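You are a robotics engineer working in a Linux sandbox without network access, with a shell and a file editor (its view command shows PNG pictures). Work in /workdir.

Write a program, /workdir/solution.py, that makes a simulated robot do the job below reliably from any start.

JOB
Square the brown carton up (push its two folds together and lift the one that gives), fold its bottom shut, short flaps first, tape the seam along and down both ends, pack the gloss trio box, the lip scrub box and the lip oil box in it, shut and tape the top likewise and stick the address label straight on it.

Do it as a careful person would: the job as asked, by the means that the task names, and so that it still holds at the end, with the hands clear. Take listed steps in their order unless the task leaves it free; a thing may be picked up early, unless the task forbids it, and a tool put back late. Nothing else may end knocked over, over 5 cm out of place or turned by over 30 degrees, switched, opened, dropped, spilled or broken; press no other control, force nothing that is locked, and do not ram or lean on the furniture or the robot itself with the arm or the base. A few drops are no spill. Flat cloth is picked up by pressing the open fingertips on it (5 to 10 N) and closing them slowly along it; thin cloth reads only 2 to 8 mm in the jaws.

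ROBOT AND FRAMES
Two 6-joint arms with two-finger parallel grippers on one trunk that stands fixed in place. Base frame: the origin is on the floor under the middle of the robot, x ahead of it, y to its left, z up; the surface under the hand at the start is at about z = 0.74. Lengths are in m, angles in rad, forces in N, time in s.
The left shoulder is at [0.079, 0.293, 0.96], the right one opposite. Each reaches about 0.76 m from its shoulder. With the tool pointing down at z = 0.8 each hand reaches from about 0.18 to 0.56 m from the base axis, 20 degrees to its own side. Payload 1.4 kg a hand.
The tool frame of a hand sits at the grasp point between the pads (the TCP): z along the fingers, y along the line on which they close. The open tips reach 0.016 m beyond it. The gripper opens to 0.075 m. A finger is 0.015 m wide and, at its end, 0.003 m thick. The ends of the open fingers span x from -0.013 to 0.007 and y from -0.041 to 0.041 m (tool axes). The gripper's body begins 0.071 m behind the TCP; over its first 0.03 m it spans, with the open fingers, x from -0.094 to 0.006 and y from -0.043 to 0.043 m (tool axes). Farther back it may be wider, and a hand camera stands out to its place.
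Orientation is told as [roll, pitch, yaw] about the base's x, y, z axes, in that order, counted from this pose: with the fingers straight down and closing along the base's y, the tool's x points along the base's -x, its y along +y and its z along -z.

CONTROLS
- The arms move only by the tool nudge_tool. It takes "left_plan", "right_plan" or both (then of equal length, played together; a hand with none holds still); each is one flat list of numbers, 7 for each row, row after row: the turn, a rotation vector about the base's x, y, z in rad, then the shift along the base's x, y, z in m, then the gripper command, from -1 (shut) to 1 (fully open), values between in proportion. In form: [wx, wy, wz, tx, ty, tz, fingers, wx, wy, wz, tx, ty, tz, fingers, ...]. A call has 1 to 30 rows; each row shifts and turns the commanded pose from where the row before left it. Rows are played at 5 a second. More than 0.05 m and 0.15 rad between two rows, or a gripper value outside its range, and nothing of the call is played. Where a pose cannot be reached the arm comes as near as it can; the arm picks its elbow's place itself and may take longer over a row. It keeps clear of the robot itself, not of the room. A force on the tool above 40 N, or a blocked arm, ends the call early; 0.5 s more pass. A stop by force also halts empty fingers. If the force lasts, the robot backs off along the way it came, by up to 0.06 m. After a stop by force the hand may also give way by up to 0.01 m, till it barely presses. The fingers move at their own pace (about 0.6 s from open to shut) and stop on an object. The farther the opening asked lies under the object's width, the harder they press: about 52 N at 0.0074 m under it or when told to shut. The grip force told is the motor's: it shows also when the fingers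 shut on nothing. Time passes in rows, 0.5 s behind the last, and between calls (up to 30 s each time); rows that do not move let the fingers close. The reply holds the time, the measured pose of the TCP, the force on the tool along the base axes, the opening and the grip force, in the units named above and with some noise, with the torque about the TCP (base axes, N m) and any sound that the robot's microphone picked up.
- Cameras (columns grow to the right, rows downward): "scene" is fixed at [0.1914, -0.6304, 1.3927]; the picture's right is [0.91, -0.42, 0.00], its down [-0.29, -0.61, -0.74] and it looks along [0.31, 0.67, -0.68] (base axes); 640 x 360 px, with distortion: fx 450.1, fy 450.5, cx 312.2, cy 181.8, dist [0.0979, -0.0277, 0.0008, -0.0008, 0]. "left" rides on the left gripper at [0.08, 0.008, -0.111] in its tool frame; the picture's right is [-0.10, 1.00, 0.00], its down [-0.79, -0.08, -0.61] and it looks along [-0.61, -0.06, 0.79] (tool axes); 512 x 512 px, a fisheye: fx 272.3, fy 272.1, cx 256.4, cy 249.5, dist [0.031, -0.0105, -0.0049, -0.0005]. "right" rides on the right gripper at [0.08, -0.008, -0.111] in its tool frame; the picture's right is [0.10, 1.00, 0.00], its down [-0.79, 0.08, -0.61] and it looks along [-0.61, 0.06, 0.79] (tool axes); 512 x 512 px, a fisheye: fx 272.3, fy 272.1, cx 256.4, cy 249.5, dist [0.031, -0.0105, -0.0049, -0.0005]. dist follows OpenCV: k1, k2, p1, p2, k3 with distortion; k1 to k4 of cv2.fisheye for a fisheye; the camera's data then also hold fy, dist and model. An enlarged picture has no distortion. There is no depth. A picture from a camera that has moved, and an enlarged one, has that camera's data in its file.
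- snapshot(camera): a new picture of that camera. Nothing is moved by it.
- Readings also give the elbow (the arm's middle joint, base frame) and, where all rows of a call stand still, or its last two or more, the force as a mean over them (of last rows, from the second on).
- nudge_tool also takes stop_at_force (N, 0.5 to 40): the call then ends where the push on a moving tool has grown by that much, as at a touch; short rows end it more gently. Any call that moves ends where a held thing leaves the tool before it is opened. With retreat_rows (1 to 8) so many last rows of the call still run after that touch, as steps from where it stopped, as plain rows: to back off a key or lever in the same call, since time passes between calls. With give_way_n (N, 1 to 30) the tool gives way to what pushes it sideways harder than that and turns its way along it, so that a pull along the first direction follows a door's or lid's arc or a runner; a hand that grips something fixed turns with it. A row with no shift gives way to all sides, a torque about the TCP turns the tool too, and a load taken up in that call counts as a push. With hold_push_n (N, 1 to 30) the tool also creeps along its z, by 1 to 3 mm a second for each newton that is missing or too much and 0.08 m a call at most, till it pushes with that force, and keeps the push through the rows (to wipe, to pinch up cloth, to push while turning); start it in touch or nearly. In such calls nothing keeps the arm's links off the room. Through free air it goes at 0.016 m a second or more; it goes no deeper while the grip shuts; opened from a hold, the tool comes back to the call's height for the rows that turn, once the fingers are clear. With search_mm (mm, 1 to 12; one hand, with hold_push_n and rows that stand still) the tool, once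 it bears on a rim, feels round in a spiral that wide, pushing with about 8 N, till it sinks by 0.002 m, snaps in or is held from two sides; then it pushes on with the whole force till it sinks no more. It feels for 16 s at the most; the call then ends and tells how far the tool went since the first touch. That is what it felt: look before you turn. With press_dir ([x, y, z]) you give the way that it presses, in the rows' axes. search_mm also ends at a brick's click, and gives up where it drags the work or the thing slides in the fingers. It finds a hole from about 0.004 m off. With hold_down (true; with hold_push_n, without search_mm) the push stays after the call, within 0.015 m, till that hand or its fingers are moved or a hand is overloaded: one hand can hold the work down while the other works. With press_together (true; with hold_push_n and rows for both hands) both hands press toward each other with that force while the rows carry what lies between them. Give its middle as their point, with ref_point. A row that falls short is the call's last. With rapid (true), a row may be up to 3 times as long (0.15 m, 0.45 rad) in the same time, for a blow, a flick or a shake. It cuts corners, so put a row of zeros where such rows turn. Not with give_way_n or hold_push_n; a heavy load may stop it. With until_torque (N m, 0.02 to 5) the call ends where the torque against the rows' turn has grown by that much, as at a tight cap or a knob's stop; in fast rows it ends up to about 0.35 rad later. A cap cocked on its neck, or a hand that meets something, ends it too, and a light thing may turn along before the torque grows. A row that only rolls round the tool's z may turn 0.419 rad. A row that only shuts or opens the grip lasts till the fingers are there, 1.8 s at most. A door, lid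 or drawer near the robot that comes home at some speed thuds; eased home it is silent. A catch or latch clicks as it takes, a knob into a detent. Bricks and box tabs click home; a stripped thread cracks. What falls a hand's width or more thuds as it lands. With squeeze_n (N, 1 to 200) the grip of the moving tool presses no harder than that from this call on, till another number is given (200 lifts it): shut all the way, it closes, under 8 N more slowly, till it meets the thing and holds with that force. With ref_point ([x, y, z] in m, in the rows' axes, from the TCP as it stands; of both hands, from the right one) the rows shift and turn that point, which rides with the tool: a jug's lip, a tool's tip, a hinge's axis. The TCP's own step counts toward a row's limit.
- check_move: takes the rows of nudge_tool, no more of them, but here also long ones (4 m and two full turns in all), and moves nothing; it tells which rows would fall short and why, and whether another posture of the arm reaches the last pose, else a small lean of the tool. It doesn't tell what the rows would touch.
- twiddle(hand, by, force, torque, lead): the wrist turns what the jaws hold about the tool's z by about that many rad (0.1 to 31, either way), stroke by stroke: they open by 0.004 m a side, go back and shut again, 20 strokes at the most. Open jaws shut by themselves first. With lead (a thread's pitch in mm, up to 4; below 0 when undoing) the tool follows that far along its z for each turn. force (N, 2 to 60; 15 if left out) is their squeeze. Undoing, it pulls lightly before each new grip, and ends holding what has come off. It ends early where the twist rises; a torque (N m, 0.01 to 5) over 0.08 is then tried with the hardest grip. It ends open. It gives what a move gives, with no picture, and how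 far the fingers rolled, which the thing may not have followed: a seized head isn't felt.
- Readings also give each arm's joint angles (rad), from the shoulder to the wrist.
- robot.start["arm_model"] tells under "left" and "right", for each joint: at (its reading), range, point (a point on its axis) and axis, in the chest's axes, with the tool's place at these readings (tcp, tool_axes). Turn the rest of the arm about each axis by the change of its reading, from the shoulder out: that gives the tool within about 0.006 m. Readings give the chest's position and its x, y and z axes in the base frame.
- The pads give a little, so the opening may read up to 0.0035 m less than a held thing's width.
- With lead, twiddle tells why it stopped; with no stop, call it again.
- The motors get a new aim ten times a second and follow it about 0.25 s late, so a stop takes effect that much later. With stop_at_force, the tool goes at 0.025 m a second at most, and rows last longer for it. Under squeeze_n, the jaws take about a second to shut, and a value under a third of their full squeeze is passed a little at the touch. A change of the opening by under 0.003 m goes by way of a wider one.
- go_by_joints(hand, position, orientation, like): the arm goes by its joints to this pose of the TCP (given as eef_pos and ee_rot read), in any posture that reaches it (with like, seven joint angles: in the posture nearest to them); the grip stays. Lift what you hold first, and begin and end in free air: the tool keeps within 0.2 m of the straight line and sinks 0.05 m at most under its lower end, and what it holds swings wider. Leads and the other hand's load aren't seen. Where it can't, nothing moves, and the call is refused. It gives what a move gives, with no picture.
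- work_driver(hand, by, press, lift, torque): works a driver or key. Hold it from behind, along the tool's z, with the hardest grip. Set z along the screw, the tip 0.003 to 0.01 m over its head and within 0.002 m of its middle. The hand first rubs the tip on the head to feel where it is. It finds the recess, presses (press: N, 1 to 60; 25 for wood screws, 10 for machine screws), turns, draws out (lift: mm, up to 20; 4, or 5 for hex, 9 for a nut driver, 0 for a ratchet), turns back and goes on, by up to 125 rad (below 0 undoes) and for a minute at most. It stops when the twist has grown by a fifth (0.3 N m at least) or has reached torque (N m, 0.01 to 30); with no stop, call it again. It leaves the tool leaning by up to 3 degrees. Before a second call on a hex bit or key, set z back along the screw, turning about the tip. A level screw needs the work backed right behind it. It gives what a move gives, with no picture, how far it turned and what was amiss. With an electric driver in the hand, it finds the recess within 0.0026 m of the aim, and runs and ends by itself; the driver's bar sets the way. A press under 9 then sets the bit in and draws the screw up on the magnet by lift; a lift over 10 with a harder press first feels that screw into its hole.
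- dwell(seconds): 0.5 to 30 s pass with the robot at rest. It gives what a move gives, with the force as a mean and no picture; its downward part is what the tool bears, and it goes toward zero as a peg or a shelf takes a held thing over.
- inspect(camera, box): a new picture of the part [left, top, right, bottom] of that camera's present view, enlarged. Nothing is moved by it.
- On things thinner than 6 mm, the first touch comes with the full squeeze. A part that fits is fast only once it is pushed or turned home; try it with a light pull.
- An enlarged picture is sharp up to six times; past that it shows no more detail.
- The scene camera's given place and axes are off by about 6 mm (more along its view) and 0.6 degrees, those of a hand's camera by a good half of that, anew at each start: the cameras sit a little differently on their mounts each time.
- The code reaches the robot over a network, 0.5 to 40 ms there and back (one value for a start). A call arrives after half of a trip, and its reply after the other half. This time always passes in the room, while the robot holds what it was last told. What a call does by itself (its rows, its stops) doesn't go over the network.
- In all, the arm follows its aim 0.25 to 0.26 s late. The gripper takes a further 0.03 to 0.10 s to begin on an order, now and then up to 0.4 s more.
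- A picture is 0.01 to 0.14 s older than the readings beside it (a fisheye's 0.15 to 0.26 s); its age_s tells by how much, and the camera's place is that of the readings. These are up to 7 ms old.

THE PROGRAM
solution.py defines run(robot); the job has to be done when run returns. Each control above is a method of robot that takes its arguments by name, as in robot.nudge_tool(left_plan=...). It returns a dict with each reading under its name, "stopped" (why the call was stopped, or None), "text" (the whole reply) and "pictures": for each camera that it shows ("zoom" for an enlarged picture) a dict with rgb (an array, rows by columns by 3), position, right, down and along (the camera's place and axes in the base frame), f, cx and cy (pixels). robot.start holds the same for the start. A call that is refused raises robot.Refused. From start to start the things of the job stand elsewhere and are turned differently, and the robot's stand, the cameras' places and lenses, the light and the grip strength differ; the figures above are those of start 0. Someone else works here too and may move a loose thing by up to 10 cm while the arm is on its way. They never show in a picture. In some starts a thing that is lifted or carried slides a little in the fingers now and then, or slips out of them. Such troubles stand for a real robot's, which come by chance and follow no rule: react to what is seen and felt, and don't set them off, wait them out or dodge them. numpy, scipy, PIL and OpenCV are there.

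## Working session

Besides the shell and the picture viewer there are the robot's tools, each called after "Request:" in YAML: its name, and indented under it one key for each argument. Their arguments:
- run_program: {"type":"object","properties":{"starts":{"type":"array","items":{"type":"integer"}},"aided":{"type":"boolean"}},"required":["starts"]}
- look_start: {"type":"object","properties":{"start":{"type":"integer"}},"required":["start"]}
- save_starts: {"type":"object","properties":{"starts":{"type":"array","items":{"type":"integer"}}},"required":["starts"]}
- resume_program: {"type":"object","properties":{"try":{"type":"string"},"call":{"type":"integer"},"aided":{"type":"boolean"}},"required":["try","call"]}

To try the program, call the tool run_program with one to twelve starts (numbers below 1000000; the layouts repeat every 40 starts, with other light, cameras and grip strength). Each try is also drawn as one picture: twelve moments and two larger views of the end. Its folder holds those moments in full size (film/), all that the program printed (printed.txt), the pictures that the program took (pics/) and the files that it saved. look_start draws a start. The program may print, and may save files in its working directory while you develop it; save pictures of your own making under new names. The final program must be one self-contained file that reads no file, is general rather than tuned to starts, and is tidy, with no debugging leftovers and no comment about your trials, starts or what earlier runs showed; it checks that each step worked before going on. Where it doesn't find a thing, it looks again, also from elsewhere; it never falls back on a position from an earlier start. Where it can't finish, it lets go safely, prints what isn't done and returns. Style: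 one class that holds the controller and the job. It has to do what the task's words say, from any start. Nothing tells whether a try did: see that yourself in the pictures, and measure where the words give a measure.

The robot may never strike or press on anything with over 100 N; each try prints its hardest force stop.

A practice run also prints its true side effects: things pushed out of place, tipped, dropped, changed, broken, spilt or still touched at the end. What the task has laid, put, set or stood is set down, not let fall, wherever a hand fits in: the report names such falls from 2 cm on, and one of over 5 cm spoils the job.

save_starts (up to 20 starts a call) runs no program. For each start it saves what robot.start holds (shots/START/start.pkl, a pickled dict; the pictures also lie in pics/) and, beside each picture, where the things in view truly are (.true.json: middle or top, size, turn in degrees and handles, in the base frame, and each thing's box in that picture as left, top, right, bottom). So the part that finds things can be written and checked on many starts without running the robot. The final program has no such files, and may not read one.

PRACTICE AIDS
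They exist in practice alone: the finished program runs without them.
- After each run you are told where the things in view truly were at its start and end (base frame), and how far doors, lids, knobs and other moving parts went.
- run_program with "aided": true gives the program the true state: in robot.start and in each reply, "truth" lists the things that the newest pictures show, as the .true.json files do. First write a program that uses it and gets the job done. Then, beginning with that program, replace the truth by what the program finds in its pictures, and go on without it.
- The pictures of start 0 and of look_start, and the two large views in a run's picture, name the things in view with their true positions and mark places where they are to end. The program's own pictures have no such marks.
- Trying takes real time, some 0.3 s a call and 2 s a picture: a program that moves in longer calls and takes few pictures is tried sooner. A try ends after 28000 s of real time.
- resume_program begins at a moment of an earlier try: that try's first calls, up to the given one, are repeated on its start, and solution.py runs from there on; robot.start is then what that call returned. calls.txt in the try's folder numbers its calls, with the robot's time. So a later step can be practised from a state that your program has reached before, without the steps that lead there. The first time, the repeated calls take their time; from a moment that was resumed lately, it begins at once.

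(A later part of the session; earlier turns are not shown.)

```bash
cd /workdir; cat > mont.py <<'EOF'
import sys, cv2, numpy as np
def mont(files,out,cols=3,h=None,label=True):
    ims=[cv2.imread(f) if isinstance(f,str) else f for f in files]
    if h: ims=[cv2.resize(i,(int(i.shape[1]*h/i.shape[0]),h),interpolation=cv2.INTER_AREA) for i in ims]
    H=max(i.shape[0] for i in ims); W=max(i.shape[1] for i in ims)
    rows=(len(ims)+cols-1)//cols
    o=np.zeros((rows*H,cols*W,3),np.uint8)
    for k,i in enumerate(ims):
        i=i.copy()
        if label and isinstance(files[k],str): cv2.putText(i,files[k].split('/')[-1][:-4],(4,16),0,0.5,(0,255,0),1)
        o[k//cols*H:k//cols*H+i.shape[0],k%cols*W:k%cols*W+i.shape[1]]=i
    cv2.imwrite(out,o)
if __name__=='__main__':
    mont(sys.argv[4:],sys.argv[1],int(sys.argv[2]),int(sys.argv[3]) or None)
EOF
R=runs/004_start28; python3 mont.py v/a.png 3 0 $R/g1.png $R/g2.png $R/g3.png $R/gun2.png $R/gun4.png $R/gun6.png
```

```text
(no output)
```

View /workdir/v/a.png

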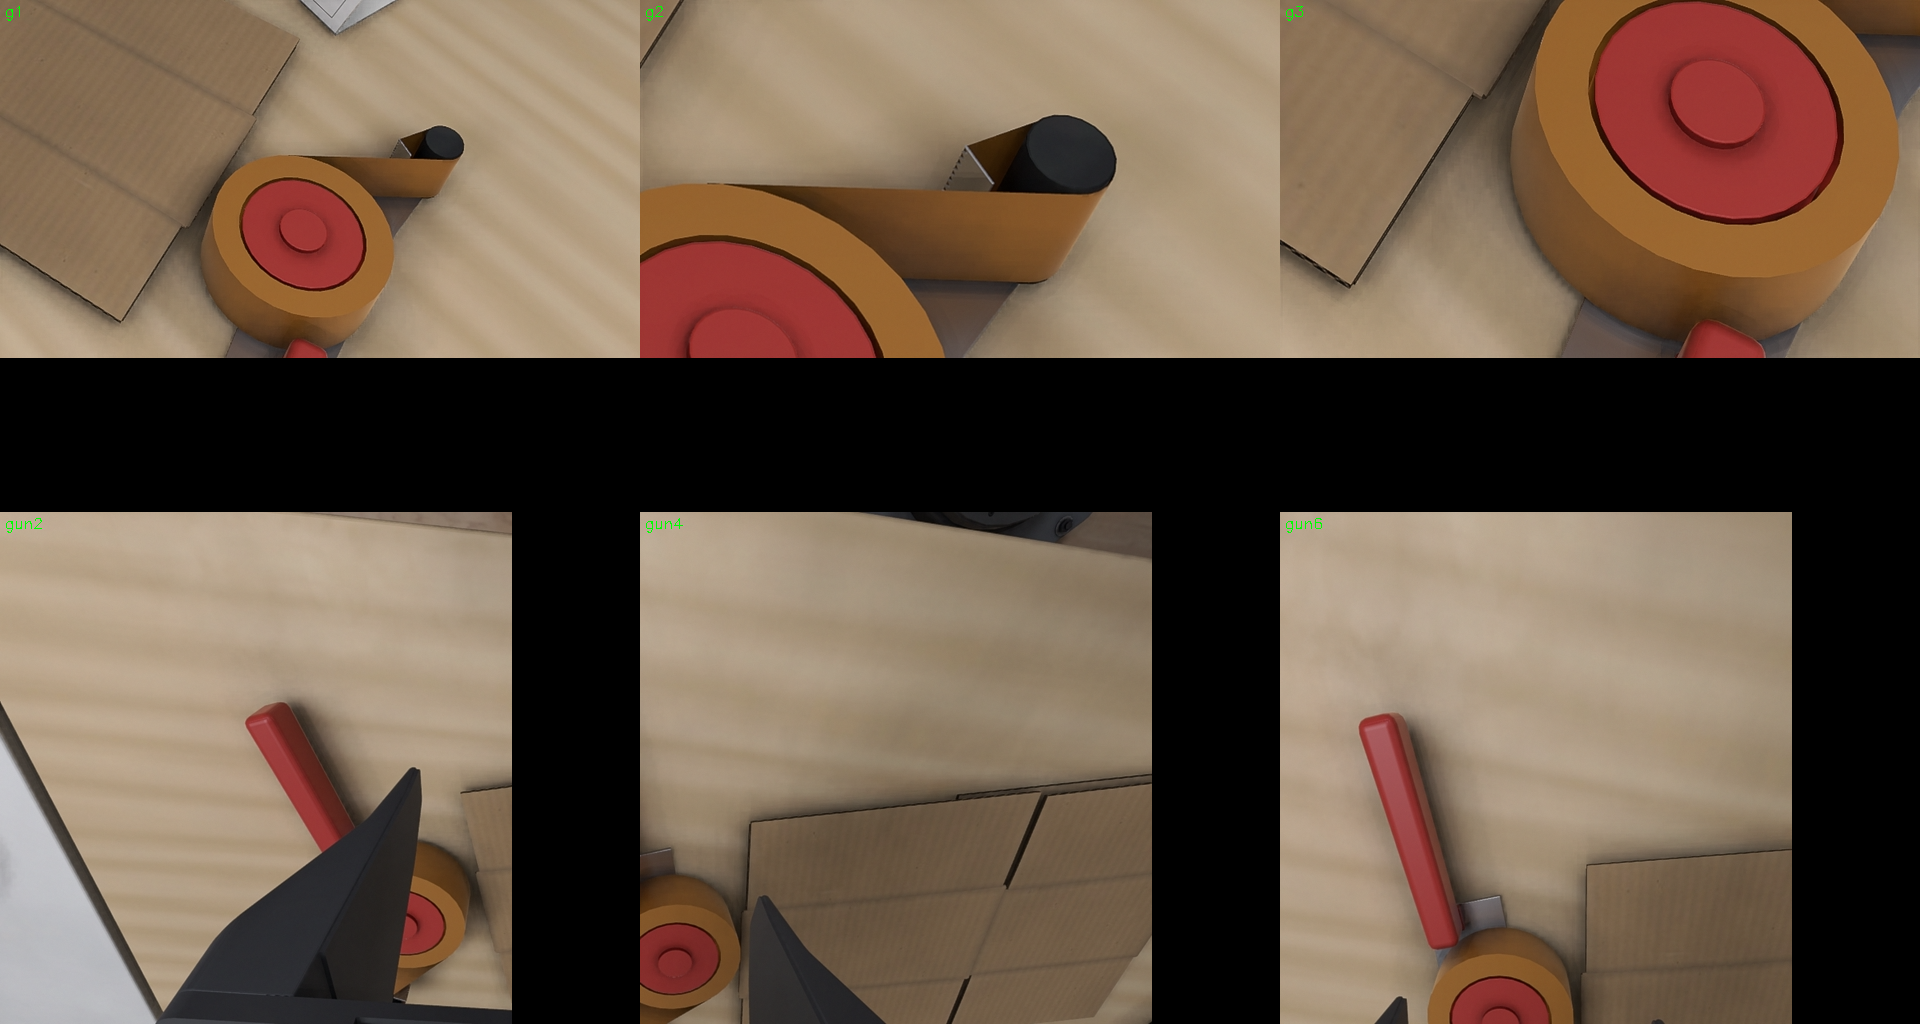

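```bash
cd /workdir
cat > lib.py <<'EOF'
import numpy as np, cv2, json, pickle
from scipy.spatial.transform import Rotation as Rot
np.set_printoptions(precision=4, suppress=True, linewidth=200)
R0 = np.diag([-1., 1., -1.])
EX, EY, EZ = np.eye(3)
D = np.pi/180
HANDS = ('left', 'right')
def rv(v): return Rot.from_rotvec(np.asarray(v, float)).as_matrix()
def logR(R): return Rot.from_matrix(R).as_rotvec()
def unit(v): v = np.asarray(v, float); return v/np.linalg.norm(v)
def ori(roll=0, pitch=0, yaw=0): return Rot.from_euler('xyz', [roll, pitch, yaw]).as_matrix() @ R0
def rpy(R): return Rot.from_matrix(R @ R0).as_euler('xyz')
def A(*a): return np.array(a, float)
def frame_zy(z, y):
    z = unit(z); y = unit(y - z*(y @ z)); return np.c_[np.cross(y, z), y, z]
def frame_zx(z, x):
    z = unit(z); x = unit(x - z*(x @ z)); return np.c_[x, np.cross(z, x), z]

class Kin:
    J = [0, 1, 3, 4, 5, 6]
    def __init__(s, start, hand):
        m = start['arm_model'][hand]
        C = np.array(start['chest axes']).T; c = np.array(start['chest position'])
        s.at = np.array(m['at'])[s.J]; s.lim = np.array(m['range'])[s.J]
        s.pt = np.array(m['point'])[s.J] @ C.T + c
        s.ax = np.array(m['axis'])[s.J] @ C.T; s.ax /= np.linalg.norm(s.ax, axis=1)[:, None]
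        s.p = C @ np.array(m['tcp']) + c
        s.R = Rot.from_matrix(C @ np.array(m['tool_axes']).T).as_matrix()
    def fk(s, q, full=False):
        R = np.eye(3); t = np.zeros(3); P = []; Ax = []
        for i in range(6):
            P.append(R @ s.pt[i] + t); Ax.append(R @ s.ax[i])
            Ri = cv2.Rodrigues(s.ax[i]*(q[i]-s.at[i]))[0]
            t = R @ (s.pt[i] - Ri @ s.pt[i]) + t; R = R @ Ri
        p = R @ s.p + t; R = R @ s.R
        if not full: return p, R
        P = np.array(P); Ax = np.array(Ax)
        return p, R, np.vstack([np.cross(Ax, p-P).T, Ax.T]), P
    def ik(s, p, R, q=None, n=40):
        q = s.at.copy() if q is None else np.array(q, float)
        W = A(1, 1, 1, .2, .2, .2)
        for _ in range(n):
            p1, R1, J, _ = s.fk(q, True)
            e = np.r_[p-p1, cv2.Rodrigues(R @ R1.T)[0].ravel()]*W
            if e @ e < 1e-9: break
            J = J*W[:, None]
            d = J.T @ np.linalg.solve(J @ J.T + 1e-4*np.eye(6), e)
            q = np.clip(q + d*min(1, .4/np.abs(d).max()), s.lim[:, 0], s.lim[:, 1])
        return q, np.linalg.norm(e)

def project(cam, P):
    P = np.asarray(P, float) - cam['position']
    x, y, z = P @ cam['right'], P @ cam['down'], P @ cam['along']
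    m = cam.get('model'); k = cam.get('dist')
    if m == 'fisheye':
        r = np.hypot(x, y) + 1e-12; t = np.arctan2(r, z); t2 = t*t
        g = t*(1+t2*(k[0]+t2*(k[1]+t2*(k[2]+t2*k[3]))))/r
        x, y = x*g, y*g
    else:
        x, y = x/z, y/z
        if m == 'radial':
            r2 = x*x+y*y; g = 1+r2*(k[0]+r2*(k[1]+r2*k[4]))
            x, y = x*g+2*k[2]*x*y+k[3]*(r2+2*x*x), y*g+k[2]*(r2+2*y*y)+2*k[3]*x*y
    return np.stack([cam['cx']+cam['f']*x, cam['cy']+cam.get('fy', cam['f'])*y], -1)
def rays(cam, px):
    px = np.asarray(px, float)
    x = (px[..., 0]-cam['cx'])/cam['f']; y = (px[..., 1]-cam['cy'])/cam.get('fy', cam['f'])
    m = cam.get('model'); k = cam.get('dist'); z = np.ones_like(x)
    if m == 'fisheye':
        r = np.hypot(x, y)+1e-12; t = r.copy()
        for _ in range(8):
            t2 = t*t; t = r/(1+t2*(k[0]+t2*(k[1]+t2*(k[2]+t2*k[3]))))
        x, y, z = x/r*np.sin(t), y/r*np.sin(t), np.cos(t)
    elif m == 'radial':
        x0, y0 = x, y
        for _ in range(8):
            r2 = x*x+y*y; g = 1+r2*(k[0]+r2*(k[1]+r2*k[4]))
            x, y = (x0-2*k[2]*x*y-k[3]*(r2+2*x*x))/g, (y0-k[2]*(r2+2*y*y)-2*k[3]*x*y)/g
    d = x[..., None]*np.asarray(cam['right'])+y[..., None]*np.asarray(cam['down'])+z[..., None]*np.asarray(cam['along'])
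    return d/np.linalg.norm(d, axis=-1, keepdims=True)
def on_plane(cam, px, z):
    d = rays(cam, px); o = np.asarray(cam['position'])
    return o + d*((z-o[2])/d[..., 2])[..., None]

class Base:
    def __init__(s, robot):
        s.r = robot; s.last = robot.start; s.truth = {}; s.log = []; s.n = 0
        s.cmd = {h: s.pose(h) for h in HANDS}
        s.grip = {h: s.last[h+'_grip_width']/0.0375-1 if s.last[h+'_grasp_force'] < 2 else -1. for h in HANDS}
        s.grip = {h: float(np.clip(g, -1, 1)) for h, g in s.grip.items()}
        s.take(robot.start)
    def take(s, r):
        if 'left_eef_pos' in r: s.last = r
        for t in r.get('truth', []) or []: s.truth[t['name']] = t
        return r
    def pose(s, h): return np.array(s.last[h+'_eef_pos']), ori(*s.last[h+'_ee_rot'])
    def q(s, h): return np.array(s.last[h+'_joint angles'])[Kin.J]
    def force(s, h): return np.array(s.last[h+'_force'])
    def move(s, left=None, right=None, v=0.2, w=0.7, hold=0, **opt):
        """each: list of (p, R[, grip]) waypoints, equal in number"""
        paths = {h: (p if isinstance(p, list) else [p]) for h, p in (('left', left), ('right', right)) if p is not None}
        n = max(len(p) for p in paths.values())
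        rows = {h: [] for h in paths}; cur = {h: s.cmd[h] for h in paths}; poses = {h: [] for h in paths}
        for i in range(n):
            seg = {}
            for h, path in paths.items():
                wp = path[min(i, len(path)-1)]
                p = cur[h][0] if wp[0] is None else np.array(wp[0], float); R = cur[h][1] if wp[1] is None else wp[1]
                if len(wp) > 2 and wp[2] is not None: s.grip[h] = float(wp[2])
                seg[h] = (p-cur[h][0], logR(R @ cur[h][1].T))
            k = max(1, *(int(np.ceil(max(np.linalg.norm(d)/min(v/5, .049), np.linalg.norm(a)/min(w/5, .148))-1e-6)) for d, a in seg.values()))
            for h, (d, a) in seg.items():
                for j in range(k):
                    rows[h].append([*(a/k), *(d/k), s.grip[h]])
                    cur[h] = (cur[h][0]+d/k, rv(a/k) @ cur[h][1]); poses[h].append(cur[h])
        for h in paths:
            rows[h] += [[0]*6+[s.grip[h]]]*hold; poses[h] += [cur[h]]*hold
        N = len(rows[h])
        for i in range(0, N, 30):
            r = s.take(s.r.nudge_tool(**{h+'_plan': [float(x) for row in rows[h][i:i+30] for x in row] for h in paths}, **opt))
            for h in paths: s.cmd[h] = poses[h][min(i+30, N)-1]
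            if r['stopped']:
                print('   STOP', r['stopped'])
                for h in paths: s.cmd[h] = s.pose(h)
                break
        for l in r['text'].split('\n'):
            if not l.startswith(('time_s', 'left_', 'right_', 'chest', 'left joints', 'right joints', 'truth')): print('   TXT', l[:300])
        return r
    def show(s, tag='', hands=HANDS):
        for h in hands:
            p, R = s.pose(h)
            print(f"{tag} t={s.last['time_s']} {h[0]} p{p} err{np.round((p-s.cmd[h][0])*1e3, 1)} rerr{np.round(logR(R @ s.cmd[h][1].T)/D, 1)} F{s.force(h)} g{s.last[h+'_grip_width']}")
    def snap(s, cam, name=None):
        r = s.take(s.r.snapshot(camera=cam)); p = r['pictures'][cam]
        return s.keep(p, name, cam)
    def keep(s, p, name, cam):
        s.n += 1
        name = f"{s.n:02d}_{name or cam}"
        cv2.imwrite(name+'.png', p['rgb'][:, :, ::-1])
        pickle.dump(dict(cam={k: v for k, v in p.items() if k != 'rgb'}, which=cam, last={k: v for k, v in s.last.items() if k not in ('pictures', 'text')}, truth=dict(s.truth), cmd=dict(s.cmd)), open(name+'.pkl', 'wb'))
        return p
    def zoom(s, cam, box, name=None):
        r = s.take(s.r.inspect(camera=cam, box=[int(b) for b in box])); return s.keep(r['pictures']['zoom'], name, cam)
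    def angles(s):
        return ' '.join(f"{''.join(x[0] for x in n.split()[2:])}={t['now']:.0f}" for n, t in sorted(s.truth.items()) if 'now' in t)
EOF
cat > mk.sh <<'EOF'
#!/bin/bash
cat lib.py "$@" > solution.py && python3 -m py_compile solution.py && echo built
EOF
chmod +x mk.sh
cat > e1.py <<'EOF'
def run(robot):
    s=Base(robot)
    pickle.dump({k:v for k,v in robot.start.items()},open('start.pkl','wb'))
    rng=np.random.default_rng(0)
    c=np.array(s.truth['brown carton inside']['top'])+A(0.045,-0.08,0)
    for h,sg in (('left',1),('right',-1)):
        o='right' if h=='left' else 'left'
        s.move(**{o:(A(0.25,-sg*0.4,0.98),ori(0,0,0))})
        k=Kin(robot.start,h)
        n=0
        while n<12:
            p=A(c[0]+rng.uniform(-.2,.05),c[1]+sg*rng.uniform(0,.2),rng.uniform(0.9,1.02))
            R=ori(rng.uniform(-.5,.5),rng.uniform(-.6,.2),rng.uniform(-1.2,1.2)-sg*.5)
            q,e=k.ik(p,R,s.q(h))
            if e>1e-3 or np.min(np.minimum(q-k.lim[:,0],k.lim[:,1]-q))<.1: continue
            cp=p+R@A(.08,0,-.111); al=R@A(-.61,0,.79)
            if unit(c-A(0,0,.08)-cp)@al<np.cos(.45) or (R.T@(c-A(0,0,.08)-p))[0]<-0.06: continue
            n+=1
            s.move(**{h:(p,R)},hold=2); s.show(h,[h]); print('  fk',np.round((k.fk(s.q(h))[0]-s.pose(h)[0])*1e3,1),s.q(h),np.round((s.q(h)-q)/D,1))
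            s.snap(h)
EOF
./mk.sh e1.py
```

```text
built
```

Request:
run_program:
  starts: [0,10]
  aided: true

```text
start 0: the program ran to its end; ended at 65 s after 50 calls; force stops 0; side effects: none; picture: runs/005_start0/film.png
truly, at the start (base frame, m): brown carton middle [0.449, -0.05, 0.742], turned -96.0 degrees; gloss trio box middle [0.356, 0.224, 0.753], turned 102.0 degrees; brown carton inside top [0.404, -0.046, 0.823], turned -96.0 degrees; lip scrub box middle [0.492, 0.42, 0.76], turned 102.0 degrees; lip oil box middle [0.598, 0.069, 0.756], turned -23.0 degrees; address label middle [0.602, 0.258, 0.815], turned -55.0 degrees; brown carton left bottom flap middle [0.365, -0.012, 0.748], turned to 0.0 degrees (shut 90.0, open 0.0); brown carton front bottom flap middle [0.358, -0.042, 0.742], turned to 0.0 degrees (shut 90.0, open 0.0); brown carton back bottom flap middle [0.342, -0.201, 0.751], turned to 0.0 degrees (shut 90.0, open 0.0); brown carton left wall middle [0.452, -0.02, 0.748], turned to 2.0 degrees (shut 90.0, open 0.0); brown carton right bottom flap middle [0.343, -0.231, 0.745], turned to -0.0 degrees (shut 90.0, open 0.0); brown carton back wall middle [0.433, -0.21, 0.751], turned to 178.0 degrees (shut 90.0, open 0.0); brown carton right wall middle [0.43, -0.24, 0.745], turned to 2.0 degrees (shut 90.0, open 0.0); brown carton left top flap middle [0.539, -0.029, 0.748], turned to 0.0 degrees (shut 90.0, open 0.0); label feeder middle [0.623, 0.273, 0.777], turned -55.0 degrees; brown carton front top flap middle [0.54, -0.059, 0.742], turned to 0.0 degrees (shut 90.0, open 0.0)
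truly, at the end (base frame, m): gloss trio box middle [0.356, 0.224, 0.753], turned 102.0 degrees; brown carton inside top [0.404, -0.046, 0.823], turned -96.0 degrees; lip scrub box middle [0.492, 0.42, 0.76], turned 102.0 degrees; lip oil box middle [0.598, 0.069, 0.756], turned -23.0 degrees; address label middle [0.602, 0.258, 0.815], turned -55.0 degrees; brown carton back bottom flap middle [0.342, -0.201, 0.751], turned to 0.0 degrees (shut 90.0, open 0.0); brown carton back wall middle [0.433, -0.21, 0.751], turned to 178.0 degrees (shut 90.0, open 0.0); brown carton right bottom flap middle [0.343, -0.231, 0.745], turned to -0.0 degrees (shut 90.0, open 0.0); brown carton front bottom flap middle [0.358, -0.042, 0.742], turned to 0.0 degrees (shut 90.0, open 0.0); brown carton left bottom flap middle [0.365, -0.012, 0.748], turned to 0.0 degrees (shut 90.0, open 0.0); brown carton right wall middle [0.43, -0.24, 0.745], turned to 2.0 degrees (shut 90.0, open 0.0); brown carton left wall middle [0.452, -0.02, 0.748], turned to 2.0 degrees (shut 90.0, open 0.0); brown carton back top flap middle [0.524, -0.218, 0.751], turned to 0.0 degrees (shut 90.0, open 0.0); brown carton right top flap middle [0.517, -0.248, 0.745], turned to -0.0 degrees (shut 90.0, open 0.0); brown carton front top flap middle [0.54, -0.059, 0.742], turned to 0.0 degrees (shut 90.0, open 0.0); brown carton left top flap middle [0.539, -0.029, 0.748], turned to 0.0 degrees (shut 90.0, open 0.0)
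truly, parts that move: brown carton left bottom flap turns from 90 (shut) to 0 (open) degrees: 0 at the start, 0 to 0 on the way, 0 at the end; brown carton front bottom flap turns from 90 (shut) to 0 (open) degrees: 0 at the start, 0 to 0 on the way, 0 at the end; brown carton back bottom flap turns from 90 (shut) to 0 (open) degrees: 0 at the start, 0 to 0 on the way, 0 at the end; brown carton left wall turns from 90 (shut) to 0 (open) degrees: 2 at the start, 2 to 2 on the way, 2 at the end; brown carton right bottom flap turns from 90 (shut) to 0 (open) degrees: -0 at the start, -0 to -0 on the way, -0 at the end; brown carton back wall turns from 90 (shut) to 0 (open) degrees: 178 at the start, 178 to 178 on the way, 178 at the end; brown carton right wall turns from 90 (shut) to 0 (open) degrees: 2 at the start, 2 to 2 on the way, 2 at the end; brown carton left top flap turns from 90 (shut) to 0 (open) degrees: 0 at the start, 0 to 0 on the way, 0 at the end
93  0.103 1.749 0.881 1.864 0.737] [-1.   1.5 -0.9 -1.5 -0.8 -1.3]
right t=35.7 r p[ 0.3661 -0.2415  0.9411] err[-2.7 -5.7  5.9] rerr[-0.9  0.2 -1.7] F[ 0.  -0.1  1.6] g0.0749
  fk [ 0.1 -0.   0. ] [ 0.054 -0.023  2.021  0.86   1.094 -1.08 ] [-0.5 -1.1 -0.5  1.4  1.2  0.9]
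right t=38.9 r p[ 0.4059 -0.1772  0.9281] err[-0.3 -0.9  2.9] rerr[ 1.  -0.9  0.8] F[-4.2 -2.4 -2.3] g0.0749
  fk [-0.2 -0.1  0.1] [0.272 0.284 1.7   0.901 1.546 0.501] [-0.5 -1.2  1.  -0.9 -1.  -1.1]
right t=40.5 r p[ 0.4213 -0.2023  1.0108] err[ 1.1 -2.8  1.5] rerr[-0.9 -1.9  0.7] F[-6.1 -0.1 -3.6] g0.0749
  fk [-0.6 -0.1  0.1] [0.072 0.422 1.234 1.365 1.264 0.529] [ 0.1 -1.3  1.  -1.3  1.  -0.9]
right t=44.3 r p[ 0.4078 -0.1956  0.9603] err[-1.6 -0.6 -6.9] rerr[ 0.6  1.9 -0.8] F[4.5 1.7 1.1] g0.0749
  fk [ 0.2  0.4 -0.1] [ 0.463  0.063  1.911  0.731  1.742 -0.878] [-0.5  1.3 -0.5  0.9 -1.1  0.9]
right t=47.1 r p[ 0.4285 -0.2419  0.9105] err[-1.9 -3.3  2.1] rerr[-1.2 -1.2  0.9] F[-5.8  0.6 -0.7] g0.0749
  fk [-0.1  0.3 -0.2] [ 0.021  0.391  1.648  0.908  1.197 -0.25 ] [ 0.1 -1.3  1.2 -0.6  1.  -1. ]
right t=48.7 r p[ 0.3996 -0.1567  0.939 ] err[ 0.5 -1.2 -4.9] rerr[0.8 0.5 0.8] F[4.6 0.6 1.2] g0.0749
  fk [-0.4 -0.6  0.2] [0.23  0.298 1.676 0.908 1.222 0.115] [-0.7  0.7  0.4 -0.4 -1.3 -1.3]
right t=51.8 r p[ 0.444  -0.1865  0.9093] err[-1.4 -1.8  2.5] rerr[ 1.1  0.9 -1.2] F[2.6 0.6 1.8] g0.0749
  fk [-0.2 -0.6 -0.4] [ 0.37   0.333  1.731  0.777  1.552 -0.986] [-0.8 -0.1 -0.6  1.2 -1.2  0.9]
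right t=54.0 r p[ 0.4215 -0.2696  0.9544] err[-4.  -4.6  1.8] rerr[-1.2 -1.7  0.8] F[-7.   0.1 -2.4] g0.0749
  fk [-0.1 -0.1 -0.5] [-0.03   0.461  1.365  1.325  1.121 -0.908] [-0.1 -2.3  2.7 -1.5  1.3 -1.1]
right t=56.4 r p[ 0.3324 -0.1261  1.0025] err[-1.6  2.5 -9.3] rerr[0.2 1.4 0.6] F[-0.7  0.4 -2. ] g0.0749
  fk [-0.1  0.1  0. ] [ 0.752  0.216  1.518  1.332  1.724 -0.881] [ 0.1  0.5  1.2 -1.  -1.1 -0.5]
right t=60.7 r p[ 0.3041 -0.1285  0.9022] err[-4.4 -1.6 -1.7] rerr[-0.8  1.8  1.2] F[3.3 1.9 0.4] g0.0749
  fk [-0.   0.2 -0.5] [ 0.552 -0.264  2.468  0.356  1.682  0.997] [-0.3  0.6 -0.8  2.  -1.1 -1.1]
right t=62.7 r p[ 0.3808 -0.1278  0.9295] err[-5.9  3.7  4.6] rerr[ 1.3 -0.6 -0.5] F[-4.2 -2.6 -1.6] g0.0749
  fk [ 0.  -0.5 -0.2] [0.471 0.382 1.55  1.115 1.728 0.878] [ 0.4 -2.   1.7 -0.7 -0.8  1. ]
right t=64.8 r p[ 0.3568 -0.1383  0.9355] err[-3.  -1.2 -2.9] rerr[-1.4  1.5 -0.9] F[4.3 2.5 0.2] g0.0749
  fk [-0.  -0.4 -0.1] [0.312 0.065 1.986 0.744 1.381 0.801] [ 0.4  0.6 -0.6  1.6  1.3  1. ]

start 10: the program ran to its end; ended at 65 s after 50 calls; force stops 0; side effects: none; picture: runs/005_start10/film.png
truly, at the start (base frame, m): brown carton middle [0.389, -0.069, 0.742], turned -89.0 degrees; gloss trio box middle [0.301, 0.168, 0.753], turned -110.0 degrees; brown carton inside top [0.345, -0.07, 0.823], turned -89.0 degrees; lip scrub box middle [0.567, 0.395, 0.76], turned 128.0 degrees; lip oil box middle [0.407, 0.194, 0.756], turned -104.0 degrees; address label middle [0.583, 0.23, 0.815], turned -104.0 degrees; brown carton left bottom flap middle [0.301, -0.04, 0.748], turned to 0.0 degrees (shut 90.0, open 0.0); brown carton front bottom flap middle [0.298, -0.071, 0.742], turned to 0.0 degrees (shut 90.0, open 0.0);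 brown carton left wall middle [0.389, -0.039, 0.748], turned to 2.0 degrees (shut 90.0, open 0.0); brown carton back bottom flap middle [0.301, -0.23, 0.751], turned to 0.0 degrees (shut 90.0, open 0.0); brown carton right bottom flap middle [0.306, -0.261, 0.745], turned to -0.0 degrees (shut 90.0, open 0.0); brown carton back wall middle [0.392, -0.229, 0.751], turned to 178.0 degrees (shut 90.0, open 0.0); brown carton left top flap middle [0.476, -0.037, 0.748], turned to 0.0 degrees (shut 90.0, open 0.0); brown carton right wall middle [0.393, -0.259, 0.745], turned to 2.0 degrees (shut 90.0, open 0.0); brown carton front top flap middle [0.481, -0.067, 0.742], turned to 0.0 degrees (shut 90.0, open 0.0); brown carton back top flap middle [0.484, -0.227, 0.751], turned to 0.0 degrees (shut 90.0, open 0.0)
truly, at the end (base frame, m): gloss trio box middle [0.301, 0.168, 0.753], turned -110.0 degrees; brown carton inside top [0.345, -0.07, 0.823], turned -89.0 degrees; lip scrub box middle [0.567, 0.395, 0.76], turned 128.0 degrees; lip oil box middle [0.407, 0.194, 0.756], turned -104.0 degrees; address label middle [0.583, 0.23, 0.815], turned -104.0 degrees; brown carton back bottom flap middle [0.301, -0.23, 0.751], turned to 0.0 degrees (shut 90.0, open 0.0); brown carton front bottom flap middle [0.298, -0.071, 0.742], turned to 0.0 degrees (shut 90.0, open 0.0); brown carton right bottom flap middle [0.306, -0.261, 0.745], turned to -0.0 degrees (shut 90.0, open 0.0); brown carton left bottom flap middle [0.301, -0.04, 0.748], turned to 0.0 degrees (shut 90.0, open 0.0); brown carton back wall middle [0.392, -0.229, 0.751], turned to 178.0 degrees (shut 90.0, open 0.0); brown carton right wall middle [0.393, -0.259, 0.745], turned to 2.0 degrees (shut 90.0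, open 0.0); brown carton left wall middle [0.389, -0.039, 0.748], turned to 2.0 degrees (shut 90.0, open 0.0); brown carton back top flap middle [0.484, -0.227, 0.751], turned to 0.0 degrees (shut 90.0, open 0.0); brown carton front top flap middle [0.481, -0.067, 0.742], turned to 0.0 degrees (shut 90.0, open 0.0); brown carton right top flap middle [0.48, -0.257, 0.745], turned to -0.0 degrees (shut 90.0, open 0.0); brown carton left top flap middle [0.476, -0.037, 0.748], turned to 0.0 degrees (shut 90.0, open 0.0)
truly, parts that move: brown carton left bottom flap turns from 90 (shut) to 0 (open) degrees: 0 at the start, 0 to 0 on the way, 0 at the end; brown carton front bottom flap turns from 90 (shut) to 0 (open) degrees: 0 at the start, 0 to 0 on the way, 0 at the end; brown carton left wall turns from 90 (shut) to 0 (open) degrees: 2 at the start, 2 to 2 on the way, 2 at the end; brown carton back bottom flap turns from 90 (shut) to 0 (open) degrees: 0 at the start, 0 to 0 on the way, 0 at the end; brown carton right bottom flap turns from 90 (shut) to 0 (open) degrees: -0 at the start, -0 to -0 on the way, -0 at the end; brown carton back wall turns from 90 (shut) to 0 (open) degrees: 178 at the start, 178 to 178 on the way, 178 at the end; brown carton left top flap turns from 90 (shut) to 0 (open) degrees: 0 at the start, 0 to 0 on the way, 0 at the end; brown carton right wall turns from 90 (shut) to 0 (open) degrees: 2 at the start, 2 to 2 on the way, 2 at the end
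 0.651 1.044 1.372 1.99  1.398] [-0.2 -1.3  1.2 -1.  -1.3 -1. ]
right t=34.8 r p[ 0.4214 -0.2374  0.9477] err[-0.3 -4.   1.4] rerr[-1.  -1.5 -1.1] F[-6.6 -1.3 -2.8] g0.075
  fk [ 0.5 -0.6 -0.1] [ 0.195  0.503  1.312  1.319  1.463 -0.674] [-0.2 -1.6  1.9 -1.8  1.2  0.9]
right t=36.7 r p[ 0.4044 -0.177   0.965 ] err[ 0.8 -0.4  3. ] rerr[ 1.5 -1.1  0.6] F[-7.  -3.9 -3.1] g0.075
  fk [-0.5  0.3 -0.1] [ 0.389  0.548  1.187  1.407  1.66  -0.038] [-0.3 -1.7  1.6 -1.6 -0.9 -1. ]
right t=39.4 r p[ 0.3125 -0.2614  0.9347] err[ 2.7 -1.6 -0.5] rerr[-0.7  0.9 -0.5] F[4.5 0.1 2.4] g0.075
  fk [ 0.1  0.2 -0. ] [-0.024 -0.201  2.199  0.922  1.066 -1.185] [ 0.2  1.3 -1.1  0.4  0.9  0.7]
right t=42.7 r p[ 0.3462 -0.2009  0.9232] err[-1.  -0.6 -2. ] rerr[ 0.7 -0.7  0.6] F[-4.5 -1.2 -2.5] g0.075
  fk [0.1 0.  0. ] [0.251 0.054 1.991 0.843 1.545 0.485] [-0.4 -0.9  1.5 -1.5 -0.8 -0.7]
right t=44.4 r p[ 0.3595 -0.2243  1.006 ] err[-1.7 -0.8 -3.3] rerr[-1.1 -1.   0.4] F[-5.5  0.5 -2.4] g0.075
  fk [-0.   0.4 -0.5] [0.019 0.18  1.573 1.297 1.26  0.482] [ 0.5 -1.2  1.9 -1.7  1.1  0.1]
right t=48.2 r p[ 0.3493 -0.2195  0.9626] err[-1.1 -0.5 -4.6] rerr[ 0.4  1.9 -0.7] F[4.9 1.6 1.9] g0.075
  fk [ 0.1  0.1 -0.2] [ 0.483 -0.18   2.131  0.757  1.754 -0.862] [-0.6  1.3 -0.7  1.  -1.   0.7]
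right t=51.1 r p[ 0.3693 -0.2659  0.9066] err[-2.1 -3.3 -1.8] rerr[-1.4 -1.2  0.7] F[-6.2  0.2 -1.8] g0.075
  fk [ 0.2 -0.   0.1] [-0.049  0.185  1.93   0.857  1.189 -0.321] [ 0.1 -1.2  1.6 -1.3  1.2 -0.8]
right t=52.7 r p[ 0.3462 -0.1784  0.9416] err[ 6.1  1.1 -2.3] rerr[ 0.8 -0.9  0.7] F[5.6 0.1 1. ] g0.075
  fk [-0.1 -0.2 -0.6] [0.204 0.068 1.943 0.857 1.22  0.089] [-0.4  0.8 -0.  -1.5 -1.  -1. ]
right t=55.9 r p[ 0.3844 -0.2094  0.9081] err[-2.  -0.7  1.3] rerr[ 1.   0.7 -1.3] F[3.  1.5 1.2] g0.075
  fk [-0.2  0.3  0.2] [ 0.374  0.099  2.023  0.716  1.555 -0.984] [-0.5 -0.2 -0.4  0.9 -1.   1. ]
right t=58.2 r p[ 0.3646 -0.293   0.953 ] err[-1.9 -4.   0.4] rerr[-1.  -1.2  0.2] F[-5.6  0.7 -1.9] g0.075
  fk [-0.1  0.1 -0.3] [-0.108  0.257  1.651  1.283  1.119 -0.981] [-0.2 -1.4  1.5 -1.1  1.  -0.4]
right t=60.6 r p[ 0.2727 -0.1517  1.0041] err[-2.3  0.9 -7.7] rerr[0.3 0.6 0.6] F[-0.3 -2.2 -3. ] g0.075
  fk [-0.2  0.4  0.2] [ 0.838 -0.021  1.773  1.316  1.738 -0.794] [ 0.2 -0.4  1.9 -1.5 -0.7 -0.4]
right t=65.0 r p[ 0.2463 -0.1528  0.904 ] err[-3.2 -1.9  0.1] rerr[-0.6  1.3  0.4] F[ 2.2 -1.2  1.1] g0.075
  fk [-0.2  0.2 -0.1] [ 0.618 -0.574  2.632  0.503  1.726  1.059] [-0.3  0.3 -0.8  1.9 -0.7 -0.7]
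```

```bash
cd /workdir; ls runs
```

```text
003_start0
004_start28
005_start0
005_start10
```

```bash
cd /workdir; cat > dev.py <<'EOF'
from lib import *
import glob, os
from mont import mont
def load(f):
    f=f[:-4] if f.endswith(('.png','.pkl')) else f
    d=pickle.load(open(f+'.pkl','rb')); d['cam']['rgb']=cv2.imread(f+'.png')[:,:,::-1].copy(); return d
def draw(im,cam,segs,col=(0,255,0),k=1):
    for a,b in segs:
        P=np.linspace(a,b,12)
        if np.any((P-cam['position'])@cam['along']<0.005): continue
        p=(project(cam,P)+.5)*k-.5
        cv2.polylines(im,[np.round(p*16).astype(np.int32)],False,col,1,cv2.LINE_AA,4)
    return im
def flat_segs():
    S=[]; zt=.0115
    def z(u): return .006+(u+.11)/.16*.006 if u<.05 else .012
    def P(u,w): return A(u,w,z(u))
    for s in (1,-1):
        S+=[(P(-.107,s*.1265),P(.047,s*.1265)),(P(.053,s*.13),P(.267,s*.13)),
            (P(-.107,s*.05),P(-.107,s*.1265)),(P(.267,s*.05),P(.267,s*.13)),(P(.05,s*.05),P(.05,s*.128)),(P(-.107,s*.0465),P(.047,s*.0465)),(P(.053,s*.05),P(.267,s*.05))]
    S+=[(P(-.11,-.0465),P(-.11,.0465)),(P(.27,-.05),P(.27,.05))]
    return S
def carton_true(truth):
    t=truth['brown carton inside']; y=t['yaw']*D
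    R=np.c_[A(np.cos(y),np.sin(y),0),A(-np.sin(y),np.cos(y),0),EZ]
    p=np.array(t['top'])+R[:,1]*.045; p[2]=.74
    return p,R
EOF
python3 -c "
from dev import *
ims=[]
for f in sorted(glob.glob('runs/005_start0/*.pkl')):
    if 'start.pkl' in f: continue
    d=load(f); p,R=carton_true(d['truth'])
    ims.append(draw(d['cam']['rgb'][:,:,::-1].copy(),d['cam'],[(p+R@a,p+R@b) for a,b in flat_segs()]))
mont(ims[::2],'v/a.png',4)
"
```

```text
(no output)
```

View /workdir/v/a.png

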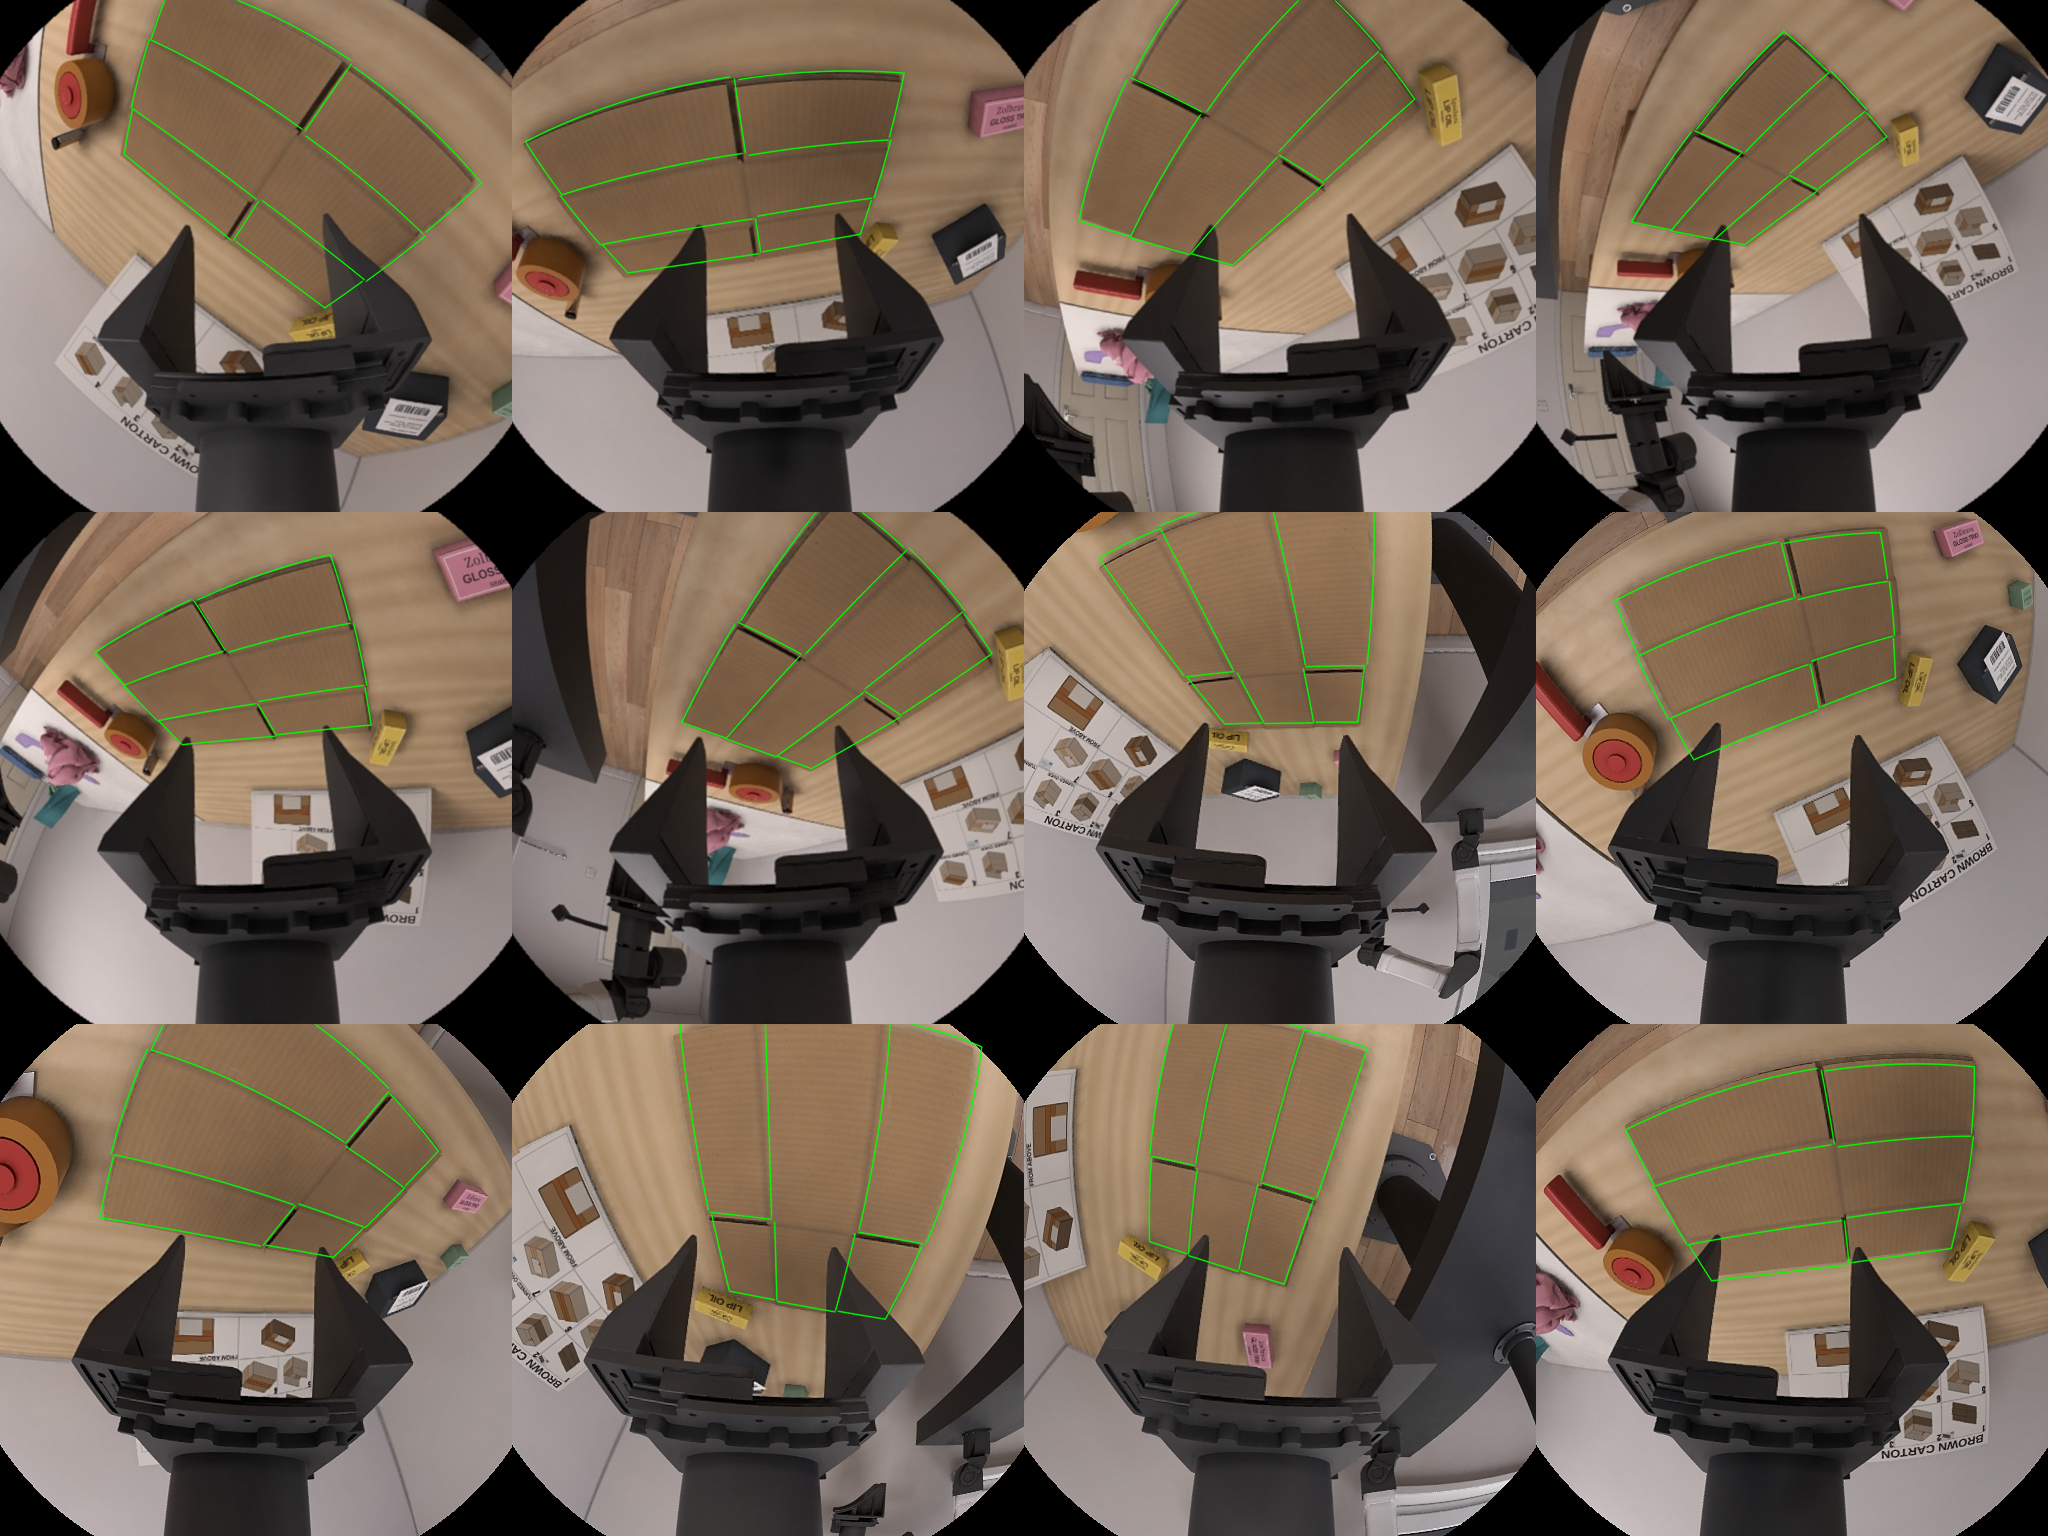

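```bash
cd /workdir; cat >> dev.py <<'EOF'
def shot(n):
    s=pickle.load(open(f'shots/{n}/start.pkl','rb')); T={}
    for c in ['scene','right','left']:
        for t in json.load(open(f'shots/{n}/pics/000_{c}.true.json'))['things']: T[t['name']]=t
    return s,T
def box_segs(c,size,yaw):
    R=rv(EZ*yaw); S=[]; h=np.array(size)/2
    for ax in range(3):
        o=[i for i in range(3) if i!=ax]
        for a in (1,-1):
            for b in (1,-1):
                v=np.zeros(3); v[o[0]]=a*h[o[0]]; v[o[1]]=b*h[o[1]]; e=np.zeros(3); e[ax]=h[ax]
                S.append((c+R@(v-e),c+R@(v+e)))
    return S
EOF
python3 -c "
from dev import *
ims=[]
for n in range(1,13):
    s,T=shot(n); cam=s['pictures']['right']; p,R=carton_true(T)
    S=[(p+R@a,p+R@b) for a,b in flat_segs()]
    for k in T:
        if k.endswith(' box'): S+=box_segs(np.array(T[k]['centre']),T[k]['size'],T[k]['yaw']*D)
    ims.append(draw(cam['rgb'][:,:,::-1].copy(),cam,S)[:400])
mont(ims,'v/a.png',4)
"
```

```text
(no output)
```

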